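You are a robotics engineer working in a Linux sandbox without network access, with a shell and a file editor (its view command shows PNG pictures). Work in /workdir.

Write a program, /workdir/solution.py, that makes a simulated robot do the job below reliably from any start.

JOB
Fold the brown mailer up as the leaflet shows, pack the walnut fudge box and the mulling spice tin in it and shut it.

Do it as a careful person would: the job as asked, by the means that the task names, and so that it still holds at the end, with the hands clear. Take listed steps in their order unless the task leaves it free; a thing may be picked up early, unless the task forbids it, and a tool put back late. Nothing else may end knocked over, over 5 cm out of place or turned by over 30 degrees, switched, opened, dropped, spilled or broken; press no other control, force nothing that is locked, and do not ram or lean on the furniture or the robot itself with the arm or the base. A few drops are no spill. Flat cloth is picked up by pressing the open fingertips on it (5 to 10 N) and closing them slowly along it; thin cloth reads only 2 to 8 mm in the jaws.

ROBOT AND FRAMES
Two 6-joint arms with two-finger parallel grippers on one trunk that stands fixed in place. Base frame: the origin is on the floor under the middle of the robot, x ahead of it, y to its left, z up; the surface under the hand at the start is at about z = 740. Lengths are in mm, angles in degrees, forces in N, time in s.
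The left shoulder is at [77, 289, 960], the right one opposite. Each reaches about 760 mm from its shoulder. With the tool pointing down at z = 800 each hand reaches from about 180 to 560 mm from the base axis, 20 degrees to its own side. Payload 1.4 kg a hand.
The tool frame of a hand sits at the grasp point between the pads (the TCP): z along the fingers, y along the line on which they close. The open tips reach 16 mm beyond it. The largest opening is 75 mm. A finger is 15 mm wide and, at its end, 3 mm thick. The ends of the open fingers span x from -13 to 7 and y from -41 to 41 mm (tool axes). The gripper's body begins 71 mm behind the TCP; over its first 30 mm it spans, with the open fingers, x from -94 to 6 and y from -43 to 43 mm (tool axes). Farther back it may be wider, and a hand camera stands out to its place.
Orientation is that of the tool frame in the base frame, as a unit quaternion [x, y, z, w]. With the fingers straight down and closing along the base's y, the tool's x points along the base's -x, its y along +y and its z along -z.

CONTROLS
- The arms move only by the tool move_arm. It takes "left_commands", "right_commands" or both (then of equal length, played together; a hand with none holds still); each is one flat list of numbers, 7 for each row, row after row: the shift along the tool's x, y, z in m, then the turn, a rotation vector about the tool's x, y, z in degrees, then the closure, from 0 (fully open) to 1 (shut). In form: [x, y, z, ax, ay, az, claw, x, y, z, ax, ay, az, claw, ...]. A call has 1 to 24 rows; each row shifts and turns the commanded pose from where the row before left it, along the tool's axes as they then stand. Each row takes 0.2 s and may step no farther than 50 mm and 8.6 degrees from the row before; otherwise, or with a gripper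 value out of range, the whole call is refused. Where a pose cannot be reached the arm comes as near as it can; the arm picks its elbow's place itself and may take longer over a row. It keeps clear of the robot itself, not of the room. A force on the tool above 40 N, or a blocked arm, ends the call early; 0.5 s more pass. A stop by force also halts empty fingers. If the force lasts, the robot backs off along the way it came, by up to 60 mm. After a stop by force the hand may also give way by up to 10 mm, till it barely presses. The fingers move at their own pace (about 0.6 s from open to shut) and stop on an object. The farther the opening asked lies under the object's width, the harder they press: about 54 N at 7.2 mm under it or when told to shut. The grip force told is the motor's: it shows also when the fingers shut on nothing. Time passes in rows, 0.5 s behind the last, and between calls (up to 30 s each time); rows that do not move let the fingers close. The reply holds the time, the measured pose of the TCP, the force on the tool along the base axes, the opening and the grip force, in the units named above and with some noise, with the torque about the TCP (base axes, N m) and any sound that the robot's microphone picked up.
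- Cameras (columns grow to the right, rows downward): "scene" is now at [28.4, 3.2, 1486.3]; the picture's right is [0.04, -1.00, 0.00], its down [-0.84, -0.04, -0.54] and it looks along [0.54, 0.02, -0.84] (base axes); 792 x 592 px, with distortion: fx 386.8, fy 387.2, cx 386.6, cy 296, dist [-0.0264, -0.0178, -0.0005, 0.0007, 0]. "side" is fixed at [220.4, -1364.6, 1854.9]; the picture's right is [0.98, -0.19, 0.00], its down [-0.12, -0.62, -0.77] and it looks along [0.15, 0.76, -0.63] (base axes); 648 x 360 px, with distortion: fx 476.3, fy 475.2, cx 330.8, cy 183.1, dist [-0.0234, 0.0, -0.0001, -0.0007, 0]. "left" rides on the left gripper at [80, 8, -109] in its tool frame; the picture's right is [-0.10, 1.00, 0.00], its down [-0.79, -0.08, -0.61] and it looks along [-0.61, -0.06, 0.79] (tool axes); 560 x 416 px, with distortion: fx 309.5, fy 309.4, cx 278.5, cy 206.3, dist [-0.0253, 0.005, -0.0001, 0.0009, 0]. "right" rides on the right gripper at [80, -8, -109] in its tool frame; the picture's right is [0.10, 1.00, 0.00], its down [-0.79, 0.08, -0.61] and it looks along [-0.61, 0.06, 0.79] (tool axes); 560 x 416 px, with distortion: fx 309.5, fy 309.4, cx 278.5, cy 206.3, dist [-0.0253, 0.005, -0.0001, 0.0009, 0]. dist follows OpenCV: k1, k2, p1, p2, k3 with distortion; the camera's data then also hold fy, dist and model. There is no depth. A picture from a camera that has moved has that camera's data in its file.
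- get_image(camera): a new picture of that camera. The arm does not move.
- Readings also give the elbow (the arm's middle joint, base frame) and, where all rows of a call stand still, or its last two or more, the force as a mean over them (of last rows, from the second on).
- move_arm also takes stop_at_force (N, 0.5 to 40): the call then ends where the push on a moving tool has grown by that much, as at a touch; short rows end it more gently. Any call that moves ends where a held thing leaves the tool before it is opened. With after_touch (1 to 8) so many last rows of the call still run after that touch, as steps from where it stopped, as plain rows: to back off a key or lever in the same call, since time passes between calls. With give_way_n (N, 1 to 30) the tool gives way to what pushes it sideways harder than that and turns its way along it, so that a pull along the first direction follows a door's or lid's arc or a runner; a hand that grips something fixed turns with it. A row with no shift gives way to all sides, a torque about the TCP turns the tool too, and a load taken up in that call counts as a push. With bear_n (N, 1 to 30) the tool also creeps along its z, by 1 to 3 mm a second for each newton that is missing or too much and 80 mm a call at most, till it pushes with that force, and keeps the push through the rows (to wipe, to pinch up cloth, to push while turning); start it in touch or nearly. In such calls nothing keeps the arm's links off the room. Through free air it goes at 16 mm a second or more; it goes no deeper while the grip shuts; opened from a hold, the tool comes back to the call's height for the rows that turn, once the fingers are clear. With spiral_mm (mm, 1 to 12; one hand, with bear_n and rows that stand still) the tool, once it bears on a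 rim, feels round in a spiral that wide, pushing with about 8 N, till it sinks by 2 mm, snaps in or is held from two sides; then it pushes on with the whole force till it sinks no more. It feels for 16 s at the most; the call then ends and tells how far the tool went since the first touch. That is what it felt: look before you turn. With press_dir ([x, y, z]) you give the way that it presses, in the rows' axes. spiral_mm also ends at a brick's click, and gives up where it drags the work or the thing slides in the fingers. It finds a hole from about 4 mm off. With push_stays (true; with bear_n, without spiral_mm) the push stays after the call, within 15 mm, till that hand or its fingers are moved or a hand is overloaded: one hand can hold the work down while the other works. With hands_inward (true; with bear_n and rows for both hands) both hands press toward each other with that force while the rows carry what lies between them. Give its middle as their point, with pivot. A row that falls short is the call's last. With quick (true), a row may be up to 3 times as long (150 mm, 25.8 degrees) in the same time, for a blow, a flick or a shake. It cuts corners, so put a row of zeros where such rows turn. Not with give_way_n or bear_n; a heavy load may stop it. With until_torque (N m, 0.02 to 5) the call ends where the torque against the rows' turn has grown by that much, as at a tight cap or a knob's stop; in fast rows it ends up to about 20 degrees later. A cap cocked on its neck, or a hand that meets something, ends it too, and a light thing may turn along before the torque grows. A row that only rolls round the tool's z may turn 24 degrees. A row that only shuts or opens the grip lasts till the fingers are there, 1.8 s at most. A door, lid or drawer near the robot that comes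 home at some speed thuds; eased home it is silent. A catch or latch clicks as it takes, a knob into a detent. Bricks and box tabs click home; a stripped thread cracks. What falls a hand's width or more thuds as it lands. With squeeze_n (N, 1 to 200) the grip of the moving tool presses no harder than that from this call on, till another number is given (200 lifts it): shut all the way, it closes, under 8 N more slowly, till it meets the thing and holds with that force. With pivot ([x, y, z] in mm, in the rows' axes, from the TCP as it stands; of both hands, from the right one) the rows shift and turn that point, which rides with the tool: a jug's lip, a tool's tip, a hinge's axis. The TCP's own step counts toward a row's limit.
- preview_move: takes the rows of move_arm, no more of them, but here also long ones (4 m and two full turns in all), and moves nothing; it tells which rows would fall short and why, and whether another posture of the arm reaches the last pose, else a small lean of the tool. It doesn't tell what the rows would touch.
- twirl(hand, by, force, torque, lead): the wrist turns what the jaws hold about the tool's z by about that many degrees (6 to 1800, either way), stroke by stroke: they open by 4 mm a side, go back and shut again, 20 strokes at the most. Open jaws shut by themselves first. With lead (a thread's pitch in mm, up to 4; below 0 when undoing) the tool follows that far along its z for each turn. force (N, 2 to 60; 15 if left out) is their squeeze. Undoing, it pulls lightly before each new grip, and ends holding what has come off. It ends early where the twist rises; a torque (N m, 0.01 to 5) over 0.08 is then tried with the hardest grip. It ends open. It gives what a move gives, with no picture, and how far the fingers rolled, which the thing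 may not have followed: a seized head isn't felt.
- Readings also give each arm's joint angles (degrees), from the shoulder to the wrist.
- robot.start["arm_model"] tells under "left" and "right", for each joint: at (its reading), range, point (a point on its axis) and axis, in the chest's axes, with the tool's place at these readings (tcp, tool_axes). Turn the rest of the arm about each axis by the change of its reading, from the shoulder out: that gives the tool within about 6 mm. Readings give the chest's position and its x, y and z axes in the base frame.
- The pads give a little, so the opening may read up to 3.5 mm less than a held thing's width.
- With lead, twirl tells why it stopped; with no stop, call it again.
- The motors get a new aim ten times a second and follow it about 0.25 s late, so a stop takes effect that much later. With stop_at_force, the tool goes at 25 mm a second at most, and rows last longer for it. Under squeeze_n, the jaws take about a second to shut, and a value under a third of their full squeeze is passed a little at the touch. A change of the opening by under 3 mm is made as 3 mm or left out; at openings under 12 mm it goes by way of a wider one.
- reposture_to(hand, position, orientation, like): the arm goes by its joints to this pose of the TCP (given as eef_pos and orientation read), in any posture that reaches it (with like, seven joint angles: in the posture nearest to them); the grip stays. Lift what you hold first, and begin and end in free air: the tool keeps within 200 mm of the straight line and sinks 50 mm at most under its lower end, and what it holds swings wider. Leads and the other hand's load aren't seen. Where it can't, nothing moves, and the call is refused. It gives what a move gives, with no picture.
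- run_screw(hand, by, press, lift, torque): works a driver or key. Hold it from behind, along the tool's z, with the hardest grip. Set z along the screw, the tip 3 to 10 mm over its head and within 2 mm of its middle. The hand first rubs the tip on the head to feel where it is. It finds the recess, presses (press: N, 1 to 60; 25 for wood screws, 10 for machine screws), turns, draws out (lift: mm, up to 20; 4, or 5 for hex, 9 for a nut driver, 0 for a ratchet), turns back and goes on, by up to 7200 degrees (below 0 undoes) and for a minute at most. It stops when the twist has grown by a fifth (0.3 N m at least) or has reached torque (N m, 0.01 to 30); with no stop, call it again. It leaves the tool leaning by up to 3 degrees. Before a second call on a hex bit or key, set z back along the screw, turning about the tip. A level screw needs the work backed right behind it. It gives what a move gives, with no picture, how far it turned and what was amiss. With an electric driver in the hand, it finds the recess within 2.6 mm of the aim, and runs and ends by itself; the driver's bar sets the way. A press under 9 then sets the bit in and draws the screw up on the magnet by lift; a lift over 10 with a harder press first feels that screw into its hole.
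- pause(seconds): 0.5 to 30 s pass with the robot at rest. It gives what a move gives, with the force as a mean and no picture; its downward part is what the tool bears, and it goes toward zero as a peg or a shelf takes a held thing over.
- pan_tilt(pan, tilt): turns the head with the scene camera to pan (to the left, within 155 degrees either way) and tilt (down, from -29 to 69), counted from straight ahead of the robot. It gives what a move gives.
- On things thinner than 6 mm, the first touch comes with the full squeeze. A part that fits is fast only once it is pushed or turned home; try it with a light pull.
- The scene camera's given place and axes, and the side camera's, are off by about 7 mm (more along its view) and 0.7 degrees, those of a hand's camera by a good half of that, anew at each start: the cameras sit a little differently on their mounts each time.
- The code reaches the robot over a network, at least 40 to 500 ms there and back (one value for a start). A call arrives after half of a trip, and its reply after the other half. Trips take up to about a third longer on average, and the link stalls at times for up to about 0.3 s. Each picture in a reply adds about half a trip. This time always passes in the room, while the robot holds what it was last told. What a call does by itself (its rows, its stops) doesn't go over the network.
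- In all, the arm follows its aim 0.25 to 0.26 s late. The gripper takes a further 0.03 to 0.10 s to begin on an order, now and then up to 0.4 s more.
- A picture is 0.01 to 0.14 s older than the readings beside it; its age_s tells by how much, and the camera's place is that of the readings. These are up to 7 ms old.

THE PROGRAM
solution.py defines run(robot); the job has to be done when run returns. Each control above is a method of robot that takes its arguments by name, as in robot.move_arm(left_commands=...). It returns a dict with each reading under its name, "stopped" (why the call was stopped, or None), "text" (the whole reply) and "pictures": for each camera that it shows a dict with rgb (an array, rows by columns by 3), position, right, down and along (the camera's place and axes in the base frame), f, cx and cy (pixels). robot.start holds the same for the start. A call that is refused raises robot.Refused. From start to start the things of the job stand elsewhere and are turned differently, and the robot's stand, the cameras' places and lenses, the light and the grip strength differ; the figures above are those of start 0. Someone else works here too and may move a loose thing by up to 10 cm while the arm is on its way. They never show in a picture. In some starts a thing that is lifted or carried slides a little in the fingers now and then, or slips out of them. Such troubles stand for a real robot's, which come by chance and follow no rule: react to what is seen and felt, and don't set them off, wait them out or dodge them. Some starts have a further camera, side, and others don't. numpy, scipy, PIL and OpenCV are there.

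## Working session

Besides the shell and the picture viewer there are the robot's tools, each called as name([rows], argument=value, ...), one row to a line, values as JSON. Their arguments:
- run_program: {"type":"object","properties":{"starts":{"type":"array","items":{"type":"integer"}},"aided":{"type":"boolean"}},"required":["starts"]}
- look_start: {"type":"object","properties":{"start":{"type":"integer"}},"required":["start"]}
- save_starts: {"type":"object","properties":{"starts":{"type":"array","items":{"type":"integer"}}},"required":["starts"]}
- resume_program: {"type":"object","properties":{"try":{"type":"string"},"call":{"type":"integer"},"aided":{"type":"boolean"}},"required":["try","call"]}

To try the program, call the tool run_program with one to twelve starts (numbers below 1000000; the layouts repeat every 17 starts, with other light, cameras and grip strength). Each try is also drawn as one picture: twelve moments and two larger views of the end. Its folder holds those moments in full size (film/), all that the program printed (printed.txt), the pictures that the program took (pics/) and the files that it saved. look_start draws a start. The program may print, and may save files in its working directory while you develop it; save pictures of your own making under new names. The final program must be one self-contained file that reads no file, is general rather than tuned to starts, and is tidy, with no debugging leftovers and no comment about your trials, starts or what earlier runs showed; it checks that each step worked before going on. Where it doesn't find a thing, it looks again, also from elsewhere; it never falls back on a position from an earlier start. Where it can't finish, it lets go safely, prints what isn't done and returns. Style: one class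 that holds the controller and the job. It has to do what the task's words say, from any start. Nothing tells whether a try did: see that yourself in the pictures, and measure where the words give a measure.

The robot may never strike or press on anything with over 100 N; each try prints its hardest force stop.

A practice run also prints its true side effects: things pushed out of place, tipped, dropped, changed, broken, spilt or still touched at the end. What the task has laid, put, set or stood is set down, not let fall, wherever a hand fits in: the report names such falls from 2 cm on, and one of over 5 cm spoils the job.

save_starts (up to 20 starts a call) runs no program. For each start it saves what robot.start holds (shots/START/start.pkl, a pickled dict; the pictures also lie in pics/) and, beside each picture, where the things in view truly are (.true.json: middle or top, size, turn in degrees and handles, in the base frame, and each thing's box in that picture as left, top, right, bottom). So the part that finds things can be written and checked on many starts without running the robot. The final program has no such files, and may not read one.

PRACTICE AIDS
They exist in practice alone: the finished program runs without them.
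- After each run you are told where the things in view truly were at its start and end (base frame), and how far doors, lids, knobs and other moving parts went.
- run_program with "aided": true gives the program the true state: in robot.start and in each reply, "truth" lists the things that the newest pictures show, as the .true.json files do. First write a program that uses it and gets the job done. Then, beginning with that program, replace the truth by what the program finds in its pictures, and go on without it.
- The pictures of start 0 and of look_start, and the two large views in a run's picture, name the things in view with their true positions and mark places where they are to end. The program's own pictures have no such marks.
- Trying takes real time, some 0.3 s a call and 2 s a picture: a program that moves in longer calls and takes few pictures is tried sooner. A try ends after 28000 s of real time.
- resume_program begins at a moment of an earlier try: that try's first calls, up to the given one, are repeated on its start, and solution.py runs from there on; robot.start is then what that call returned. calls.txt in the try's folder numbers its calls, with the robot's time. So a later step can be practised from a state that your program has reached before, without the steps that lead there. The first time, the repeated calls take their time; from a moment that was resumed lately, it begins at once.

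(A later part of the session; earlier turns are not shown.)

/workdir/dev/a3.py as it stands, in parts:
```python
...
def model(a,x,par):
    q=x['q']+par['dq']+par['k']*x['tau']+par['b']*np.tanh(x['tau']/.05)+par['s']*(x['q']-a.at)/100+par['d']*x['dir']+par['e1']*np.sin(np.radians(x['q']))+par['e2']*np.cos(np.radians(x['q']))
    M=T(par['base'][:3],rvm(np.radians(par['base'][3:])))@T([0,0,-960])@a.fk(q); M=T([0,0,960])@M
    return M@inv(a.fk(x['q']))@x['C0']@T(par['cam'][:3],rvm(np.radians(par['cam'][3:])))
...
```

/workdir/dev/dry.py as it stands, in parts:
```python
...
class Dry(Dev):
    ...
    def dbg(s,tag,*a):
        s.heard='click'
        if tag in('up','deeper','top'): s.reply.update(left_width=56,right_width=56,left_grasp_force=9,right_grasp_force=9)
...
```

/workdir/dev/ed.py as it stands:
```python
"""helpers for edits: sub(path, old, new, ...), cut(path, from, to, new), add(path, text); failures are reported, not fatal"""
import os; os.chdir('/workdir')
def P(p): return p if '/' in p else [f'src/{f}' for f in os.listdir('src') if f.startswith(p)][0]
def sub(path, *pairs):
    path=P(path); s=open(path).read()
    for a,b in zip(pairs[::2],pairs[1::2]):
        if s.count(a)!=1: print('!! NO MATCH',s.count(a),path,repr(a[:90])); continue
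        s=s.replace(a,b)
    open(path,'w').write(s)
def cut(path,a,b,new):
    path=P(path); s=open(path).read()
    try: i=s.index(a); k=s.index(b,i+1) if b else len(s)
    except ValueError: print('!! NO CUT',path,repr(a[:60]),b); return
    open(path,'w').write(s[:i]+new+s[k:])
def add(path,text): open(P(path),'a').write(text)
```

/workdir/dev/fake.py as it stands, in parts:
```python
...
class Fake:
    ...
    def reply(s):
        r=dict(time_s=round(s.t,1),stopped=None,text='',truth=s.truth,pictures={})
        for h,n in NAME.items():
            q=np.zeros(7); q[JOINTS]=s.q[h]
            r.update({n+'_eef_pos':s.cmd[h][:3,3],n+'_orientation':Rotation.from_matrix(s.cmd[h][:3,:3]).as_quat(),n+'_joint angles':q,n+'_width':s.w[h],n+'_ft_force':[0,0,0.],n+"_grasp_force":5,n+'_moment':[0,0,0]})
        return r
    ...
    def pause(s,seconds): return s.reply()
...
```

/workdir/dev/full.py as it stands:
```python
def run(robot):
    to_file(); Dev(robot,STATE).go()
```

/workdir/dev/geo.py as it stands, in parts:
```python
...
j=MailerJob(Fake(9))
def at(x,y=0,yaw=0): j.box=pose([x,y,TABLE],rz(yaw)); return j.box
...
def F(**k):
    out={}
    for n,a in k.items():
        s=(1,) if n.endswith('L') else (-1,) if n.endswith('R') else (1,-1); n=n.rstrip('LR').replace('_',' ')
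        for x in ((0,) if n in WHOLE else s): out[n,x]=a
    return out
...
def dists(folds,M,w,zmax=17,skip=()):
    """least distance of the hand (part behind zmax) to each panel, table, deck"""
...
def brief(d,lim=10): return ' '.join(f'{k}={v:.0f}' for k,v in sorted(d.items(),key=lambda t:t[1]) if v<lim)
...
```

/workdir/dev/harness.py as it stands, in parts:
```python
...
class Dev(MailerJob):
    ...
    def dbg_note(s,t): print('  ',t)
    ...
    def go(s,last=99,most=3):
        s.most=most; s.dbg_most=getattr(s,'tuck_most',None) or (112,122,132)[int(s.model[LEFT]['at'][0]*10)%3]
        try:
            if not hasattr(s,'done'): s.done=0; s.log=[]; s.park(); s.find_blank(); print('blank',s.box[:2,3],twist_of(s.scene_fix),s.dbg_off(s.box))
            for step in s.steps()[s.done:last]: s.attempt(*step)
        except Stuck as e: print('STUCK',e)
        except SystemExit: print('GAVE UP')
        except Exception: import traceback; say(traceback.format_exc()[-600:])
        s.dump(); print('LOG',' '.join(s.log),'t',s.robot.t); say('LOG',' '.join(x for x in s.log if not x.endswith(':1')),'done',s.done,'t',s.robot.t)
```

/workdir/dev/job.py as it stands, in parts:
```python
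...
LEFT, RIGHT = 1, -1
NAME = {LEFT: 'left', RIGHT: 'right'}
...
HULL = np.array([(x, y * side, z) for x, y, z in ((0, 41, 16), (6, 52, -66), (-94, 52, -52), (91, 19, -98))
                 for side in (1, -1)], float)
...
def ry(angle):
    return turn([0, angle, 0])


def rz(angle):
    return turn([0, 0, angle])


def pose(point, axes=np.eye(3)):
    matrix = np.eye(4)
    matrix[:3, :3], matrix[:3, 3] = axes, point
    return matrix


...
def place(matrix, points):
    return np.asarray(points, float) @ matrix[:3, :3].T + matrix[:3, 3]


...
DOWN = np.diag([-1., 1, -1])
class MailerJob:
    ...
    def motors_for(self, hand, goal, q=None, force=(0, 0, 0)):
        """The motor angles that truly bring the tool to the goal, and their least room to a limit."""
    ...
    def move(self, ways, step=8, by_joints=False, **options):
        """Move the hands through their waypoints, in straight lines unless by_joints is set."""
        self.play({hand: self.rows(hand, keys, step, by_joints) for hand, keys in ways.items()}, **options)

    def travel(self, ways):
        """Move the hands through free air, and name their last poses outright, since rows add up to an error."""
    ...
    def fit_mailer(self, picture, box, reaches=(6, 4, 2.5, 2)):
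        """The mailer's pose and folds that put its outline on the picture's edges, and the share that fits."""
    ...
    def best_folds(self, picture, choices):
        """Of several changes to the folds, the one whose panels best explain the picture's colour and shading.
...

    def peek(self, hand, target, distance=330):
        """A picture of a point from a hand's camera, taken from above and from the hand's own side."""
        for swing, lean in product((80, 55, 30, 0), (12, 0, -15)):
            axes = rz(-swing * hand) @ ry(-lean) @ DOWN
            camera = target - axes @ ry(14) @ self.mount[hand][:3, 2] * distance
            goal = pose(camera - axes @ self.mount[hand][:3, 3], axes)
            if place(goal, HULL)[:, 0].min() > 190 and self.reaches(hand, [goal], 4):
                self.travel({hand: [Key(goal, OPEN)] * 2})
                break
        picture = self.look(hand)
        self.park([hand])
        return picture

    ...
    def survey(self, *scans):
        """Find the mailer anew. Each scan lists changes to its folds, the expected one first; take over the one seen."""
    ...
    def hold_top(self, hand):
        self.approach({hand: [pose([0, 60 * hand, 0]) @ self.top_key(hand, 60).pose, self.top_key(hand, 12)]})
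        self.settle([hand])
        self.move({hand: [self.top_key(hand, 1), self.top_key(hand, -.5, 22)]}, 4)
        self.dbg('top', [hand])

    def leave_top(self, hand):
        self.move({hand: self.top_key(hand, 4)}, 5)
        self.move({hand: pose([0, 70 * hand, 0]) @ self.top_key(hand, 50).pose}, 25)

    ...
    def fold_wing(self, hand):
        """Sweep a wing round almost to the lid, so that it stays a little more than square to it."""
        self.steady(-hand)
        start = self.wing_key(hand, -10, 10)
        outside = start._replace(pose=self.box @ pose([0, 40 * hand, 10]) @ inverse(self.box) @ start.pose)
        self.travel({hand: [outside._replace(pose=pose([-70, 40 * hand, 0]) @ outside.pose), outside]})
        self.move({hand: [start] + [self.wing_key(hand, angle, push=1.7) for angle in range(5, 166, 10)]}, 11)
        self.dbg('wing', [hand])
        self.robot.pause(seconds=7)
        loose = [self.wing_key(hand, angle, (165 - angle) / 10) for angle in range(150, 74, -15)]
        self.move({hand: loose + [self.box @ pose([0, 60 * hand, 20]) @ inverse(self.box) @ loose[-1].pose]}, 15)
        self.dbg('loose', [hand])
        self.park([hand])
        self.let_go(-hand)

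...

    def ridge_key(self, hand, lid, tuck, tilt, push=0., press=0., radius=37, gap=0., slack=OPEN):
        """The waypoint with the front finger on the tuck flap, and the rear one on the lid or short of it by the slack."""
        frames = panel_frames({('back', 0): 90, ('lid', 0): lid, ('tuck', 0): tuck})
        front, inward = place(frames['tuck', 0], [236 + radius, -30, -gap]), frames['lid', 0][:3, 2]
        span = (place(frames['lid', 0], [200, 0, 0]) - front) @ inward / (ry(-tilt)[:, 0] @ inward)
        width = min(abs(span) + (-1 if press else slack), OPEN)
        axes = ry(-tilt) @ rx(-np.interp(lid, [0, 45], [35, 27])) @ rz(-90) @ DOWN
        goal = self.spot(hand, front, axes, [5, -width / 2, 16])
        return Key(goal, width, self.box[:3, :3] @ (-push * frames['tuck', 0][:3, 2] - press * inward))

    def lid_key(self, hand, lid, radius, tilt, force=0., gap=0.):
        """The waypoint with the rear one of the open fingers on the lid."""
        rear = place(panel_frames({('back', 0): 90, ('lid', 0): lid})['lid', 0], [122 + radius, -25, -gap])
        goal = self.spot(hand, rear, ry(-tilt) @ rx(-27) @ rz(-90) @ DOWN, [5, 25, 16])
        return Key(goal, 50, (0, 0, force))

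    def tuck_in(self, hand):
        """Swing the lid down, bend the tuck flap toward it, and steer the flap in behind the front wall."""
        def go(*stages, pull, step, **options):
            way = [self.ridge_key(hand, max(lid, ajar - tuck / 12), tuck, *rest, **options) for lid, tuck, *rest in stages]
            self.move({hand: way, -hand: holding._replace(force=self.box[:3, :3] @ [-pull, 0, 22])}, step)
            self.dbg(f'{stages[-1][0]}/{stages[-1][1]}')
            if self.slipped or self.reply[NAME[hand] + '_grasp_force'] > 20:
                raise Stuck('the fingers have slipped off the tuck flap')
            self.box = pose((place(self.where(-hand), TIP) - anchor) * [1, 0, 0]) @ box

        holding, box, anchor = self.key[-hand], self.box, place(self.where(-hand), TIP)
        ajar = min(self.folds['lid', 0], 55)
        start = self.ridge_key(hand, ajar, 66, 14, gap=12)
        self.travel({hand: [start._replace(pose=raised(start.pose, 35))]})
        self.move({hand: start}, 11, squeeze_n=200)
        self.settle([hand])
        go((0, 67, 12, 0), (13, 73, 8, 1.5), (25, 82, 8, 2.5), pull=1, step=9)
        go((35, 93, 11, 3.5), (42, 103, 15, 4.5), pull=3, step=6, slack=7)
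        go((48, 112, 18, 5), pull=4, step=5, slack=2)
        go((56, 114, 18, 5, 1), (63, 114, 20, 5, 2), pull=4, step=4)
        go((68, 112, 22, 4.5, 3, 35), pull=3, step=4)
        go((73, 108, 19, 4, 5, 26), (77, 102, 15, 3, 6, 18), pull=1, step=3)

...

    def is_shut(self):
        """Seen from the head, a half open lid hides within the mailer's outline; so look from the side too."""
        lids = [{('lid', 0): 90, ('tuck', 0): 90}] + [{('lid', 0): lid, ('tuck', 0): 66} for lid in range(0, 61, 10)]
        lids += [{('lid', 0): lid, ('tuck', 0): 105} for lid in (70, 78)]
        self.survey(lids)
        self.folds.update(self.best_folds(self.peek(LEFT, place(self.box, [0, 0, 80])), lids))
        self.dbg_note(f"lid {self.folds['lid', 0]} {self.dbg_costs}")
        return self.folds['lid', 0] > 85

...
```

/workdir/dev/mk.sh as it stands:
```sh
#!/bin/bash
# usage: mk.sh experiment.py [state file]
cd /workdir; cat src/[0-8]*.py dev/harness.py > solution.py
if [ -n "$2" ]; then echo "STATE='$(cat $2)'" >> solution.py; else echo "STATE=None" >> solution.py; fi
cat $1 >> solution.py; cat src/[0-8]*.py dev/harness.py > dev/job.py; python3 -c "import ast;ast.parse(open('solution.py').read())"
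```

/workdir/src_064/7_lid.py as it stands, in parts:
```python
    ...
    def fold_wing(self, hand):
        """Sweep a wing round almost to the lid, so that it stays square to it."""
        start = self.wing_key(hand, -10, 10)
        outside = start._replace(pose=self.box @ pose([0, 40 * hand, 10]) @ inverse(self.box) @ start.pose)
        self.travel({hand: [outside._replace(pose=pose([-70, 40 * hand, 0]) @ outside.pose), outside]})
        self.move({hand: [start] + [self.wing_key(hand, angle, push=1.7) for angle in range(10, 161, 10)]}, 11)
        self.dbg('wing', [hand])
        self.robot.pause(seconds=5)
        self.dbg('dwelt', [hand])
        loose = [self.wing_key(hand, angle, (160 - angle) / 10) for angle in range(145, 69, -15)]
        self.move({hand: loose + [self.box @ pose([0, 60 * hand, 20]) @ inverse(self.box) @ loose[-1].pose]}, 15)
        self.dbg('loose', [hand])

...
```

View /workdir/tmp/a.png

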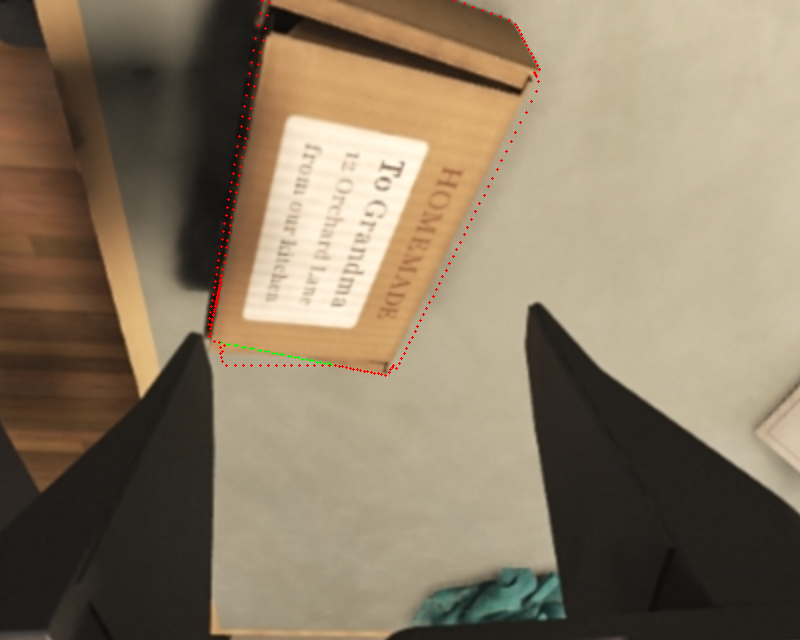

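```bash
cd /workdir/dev; cat > /tmp/e.py <<'EOF'
from ed import *
sub('7','for angle in range(5, 166, 10)','for angle in range(10, 161, 10)','(165 - angle) / 10) for angle in range(150, 74, -15)','(160 - angle) / 10) for angle in range(145, 69, -15)',
"if self.slipped or self.reply[NAME[hand] + '_grasp_force'] > 20:","if self.reply[NAME[hand] + '_grasp_force'] > 25:",
"radius=37, gap","radius=34, gap")
cut('7','        go((0, 67, 12, 0)','    def is_shut(self):','''        go((0, 67, 12, 0), (13, 73, 8, .8), (25, 82, 8, 1.4), pull=1, step=9)
        go((35, 93, 11, 2), (42, 103, 15, 2.6), pull=2, step=6, slack=6)
        go((48, 112, 18, 3.5), pull=3, step=5, slack=2)
        go((56, 114, 18, 4, 1), (63, 114, 20, 4.3, 2), pull=3, step=4)
        go((68, 112, 22, 4, 3, 33), pull=3, step=4)
        go((73, 108, 19, 3.3, 4.5, 26), (77, 102, 15, 2, 5.5, 18), pull=1, step=3)

    def shut(self):
        """Tuck the flap in unless it is in already, and press the lid down till its crease has set."""
        lid = self.folds['lid', 0]
        self.hold_top(RIGHT)
        if lid < 68:
            self.tuck_in(LEFT)
            self.move({LEFT: [self.lid_key(LEFT, 79, 73, 6, 6), self.lid_key(LEFT, 83, 88, 2, 6)]}, 5)
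        else:
            self.travel({LEFT: [self.lid_key(LEFT, lid, 92, 2, 0, gap) for gap in (70, 15)]})
        self.dbg('83')
        self.move({LEFT: [self.lid_key(LEFT, 86, 100, 0, 7), self.lid_key(LEFT, 90, 102, 0, 12, -1)]}, 5)
        self.dbg('shut')
        self.leave_top(RIGHT)
        self.robot.pause(seconds=10)
        self.move({LEFT: [self.lid_key(LEFT, 90, 102, 0, 0, gap) for gap in (2, 12)]}, 4)
        self.dbg('off', [LEFT])
        self.move({LEFT: self.lid_key(LEFT, 90, 102, 0, 0, 70)}, 20)

''')
cut('7',"        lids += [{('lid', 0): lid, ('tuck', 0): 105} for lid in (70, 78)]","        return self.folds['lid', 0] > 85",'''        lids += [{('lid', 0): lid, ('tuck', 0): 178 - lid} for lid in (72, 78, 84)]
        self.survey(lids)
        picture = self.peek(LEFT, place(self.box, [0, 0, 80]), (40, 25))
        self.folds.update(self.best_folds(picture, lids))
        self.dbg_note(f"lid {self.folds['lid', 0]} {self.dbg_costs.round()}")
        self.folds['lid', 0] = self.fit_mailer(picture, self.box, (10, 6, 4, 2.5, 2))[1]['lid', 0]
        self.dbg_note(f"lid {self.folds['lid', 0]:.1f}")
''')
sub('2','def peek(self, hand, target, distance=330):','def peek(self, hand, target, leans=(12, 0, -15), distance=330):','product((80, 55, 30, 0), (12, 0, -15))','product((80, 55, 30, 0), leans)')
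sub('dev/harness.py',"s.most=most; s.dbg_most=getattr(s,'tuck_most',None) or (112,122,132)[int(s.model[LEFT]['at'][0]*10)%3]","s.most=most")
EOF
PYTHONPATH=. python3 /tmp/e.py; cd ..; dev/mk.sh dev/full.py; cd dev; timeout 300 python3 dry.py 4 -v | tail -8 | cut -c1-200; cat > y1.py <<'EOF'
from geo import *
at(400,0,0)
fo=F(front=90,back=90,front_ear=90,back_ear=90,outer=90,top=90,inner=90,wing=96,tuck=66)
t=place(j.box,[0,0,80])
for swing,lean in product((80,55),(40,25)):
    axes=rz(-swing)@ry(-lean)@DOWN; cam=t-axes@ry(14)@j.mount[1][:3,2]*330; goal=pose(cam-axes@j.mount[1][:3,3],axes)
    print(swing,lean,cam-t,place(goal,HULL)[:,0].min().round(),j.motors_for(1,goal),[brief(dists({**fo,('lid',0):L},goal,75),40) for L in (0,30)])
EOF
python3 y1.py
```

```text
## shut the lid
survey 0.95  lid=90 tuck=90
   lid 90 [  1546. 366323. 375054. 245039. 151432. 102900.  67771.  44441.  13250.   8583.   4617.]
   lid 89.5
  t 701 cpu 33
LOG 1:1 2:1 3:1 4:1 5:1 6:1 7:1 8:1 9:1 10:1 11:1 12:1 13:1 14:1 15:1 16:1 17:1 t 701.0
LOG  done 17 t 701.0
4 | sim | 701
80 40 [-32.  293.7 147. ] 324.0 (array([ 11.6,   7.3, 110.6,  44.8,  53.1, -62.6]), np.float64(43.15372847036541)) ['', '']
80 25 [-23.6 246.4 218.3] 333.0 (array([ 23.4,  14.4,  89.9,  61.2,  69. , -53.9]), np.float64(26.81621950900665)) ['', '']
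55 40 [-153.1  252.7  147. ] 224.0 (array([ 24.6, -15.2, 133.7,  25.4,  70.7, -24. ]), np.float64(41.262786233348436)) ['', '']
55 25 [-125.5  213.3  218.3] 249.0 (array([ 32. ,   1.6, 105.3,  49.7,  80.1, -20.9]), np.float64(38.25124195577372)) ['', '']
```

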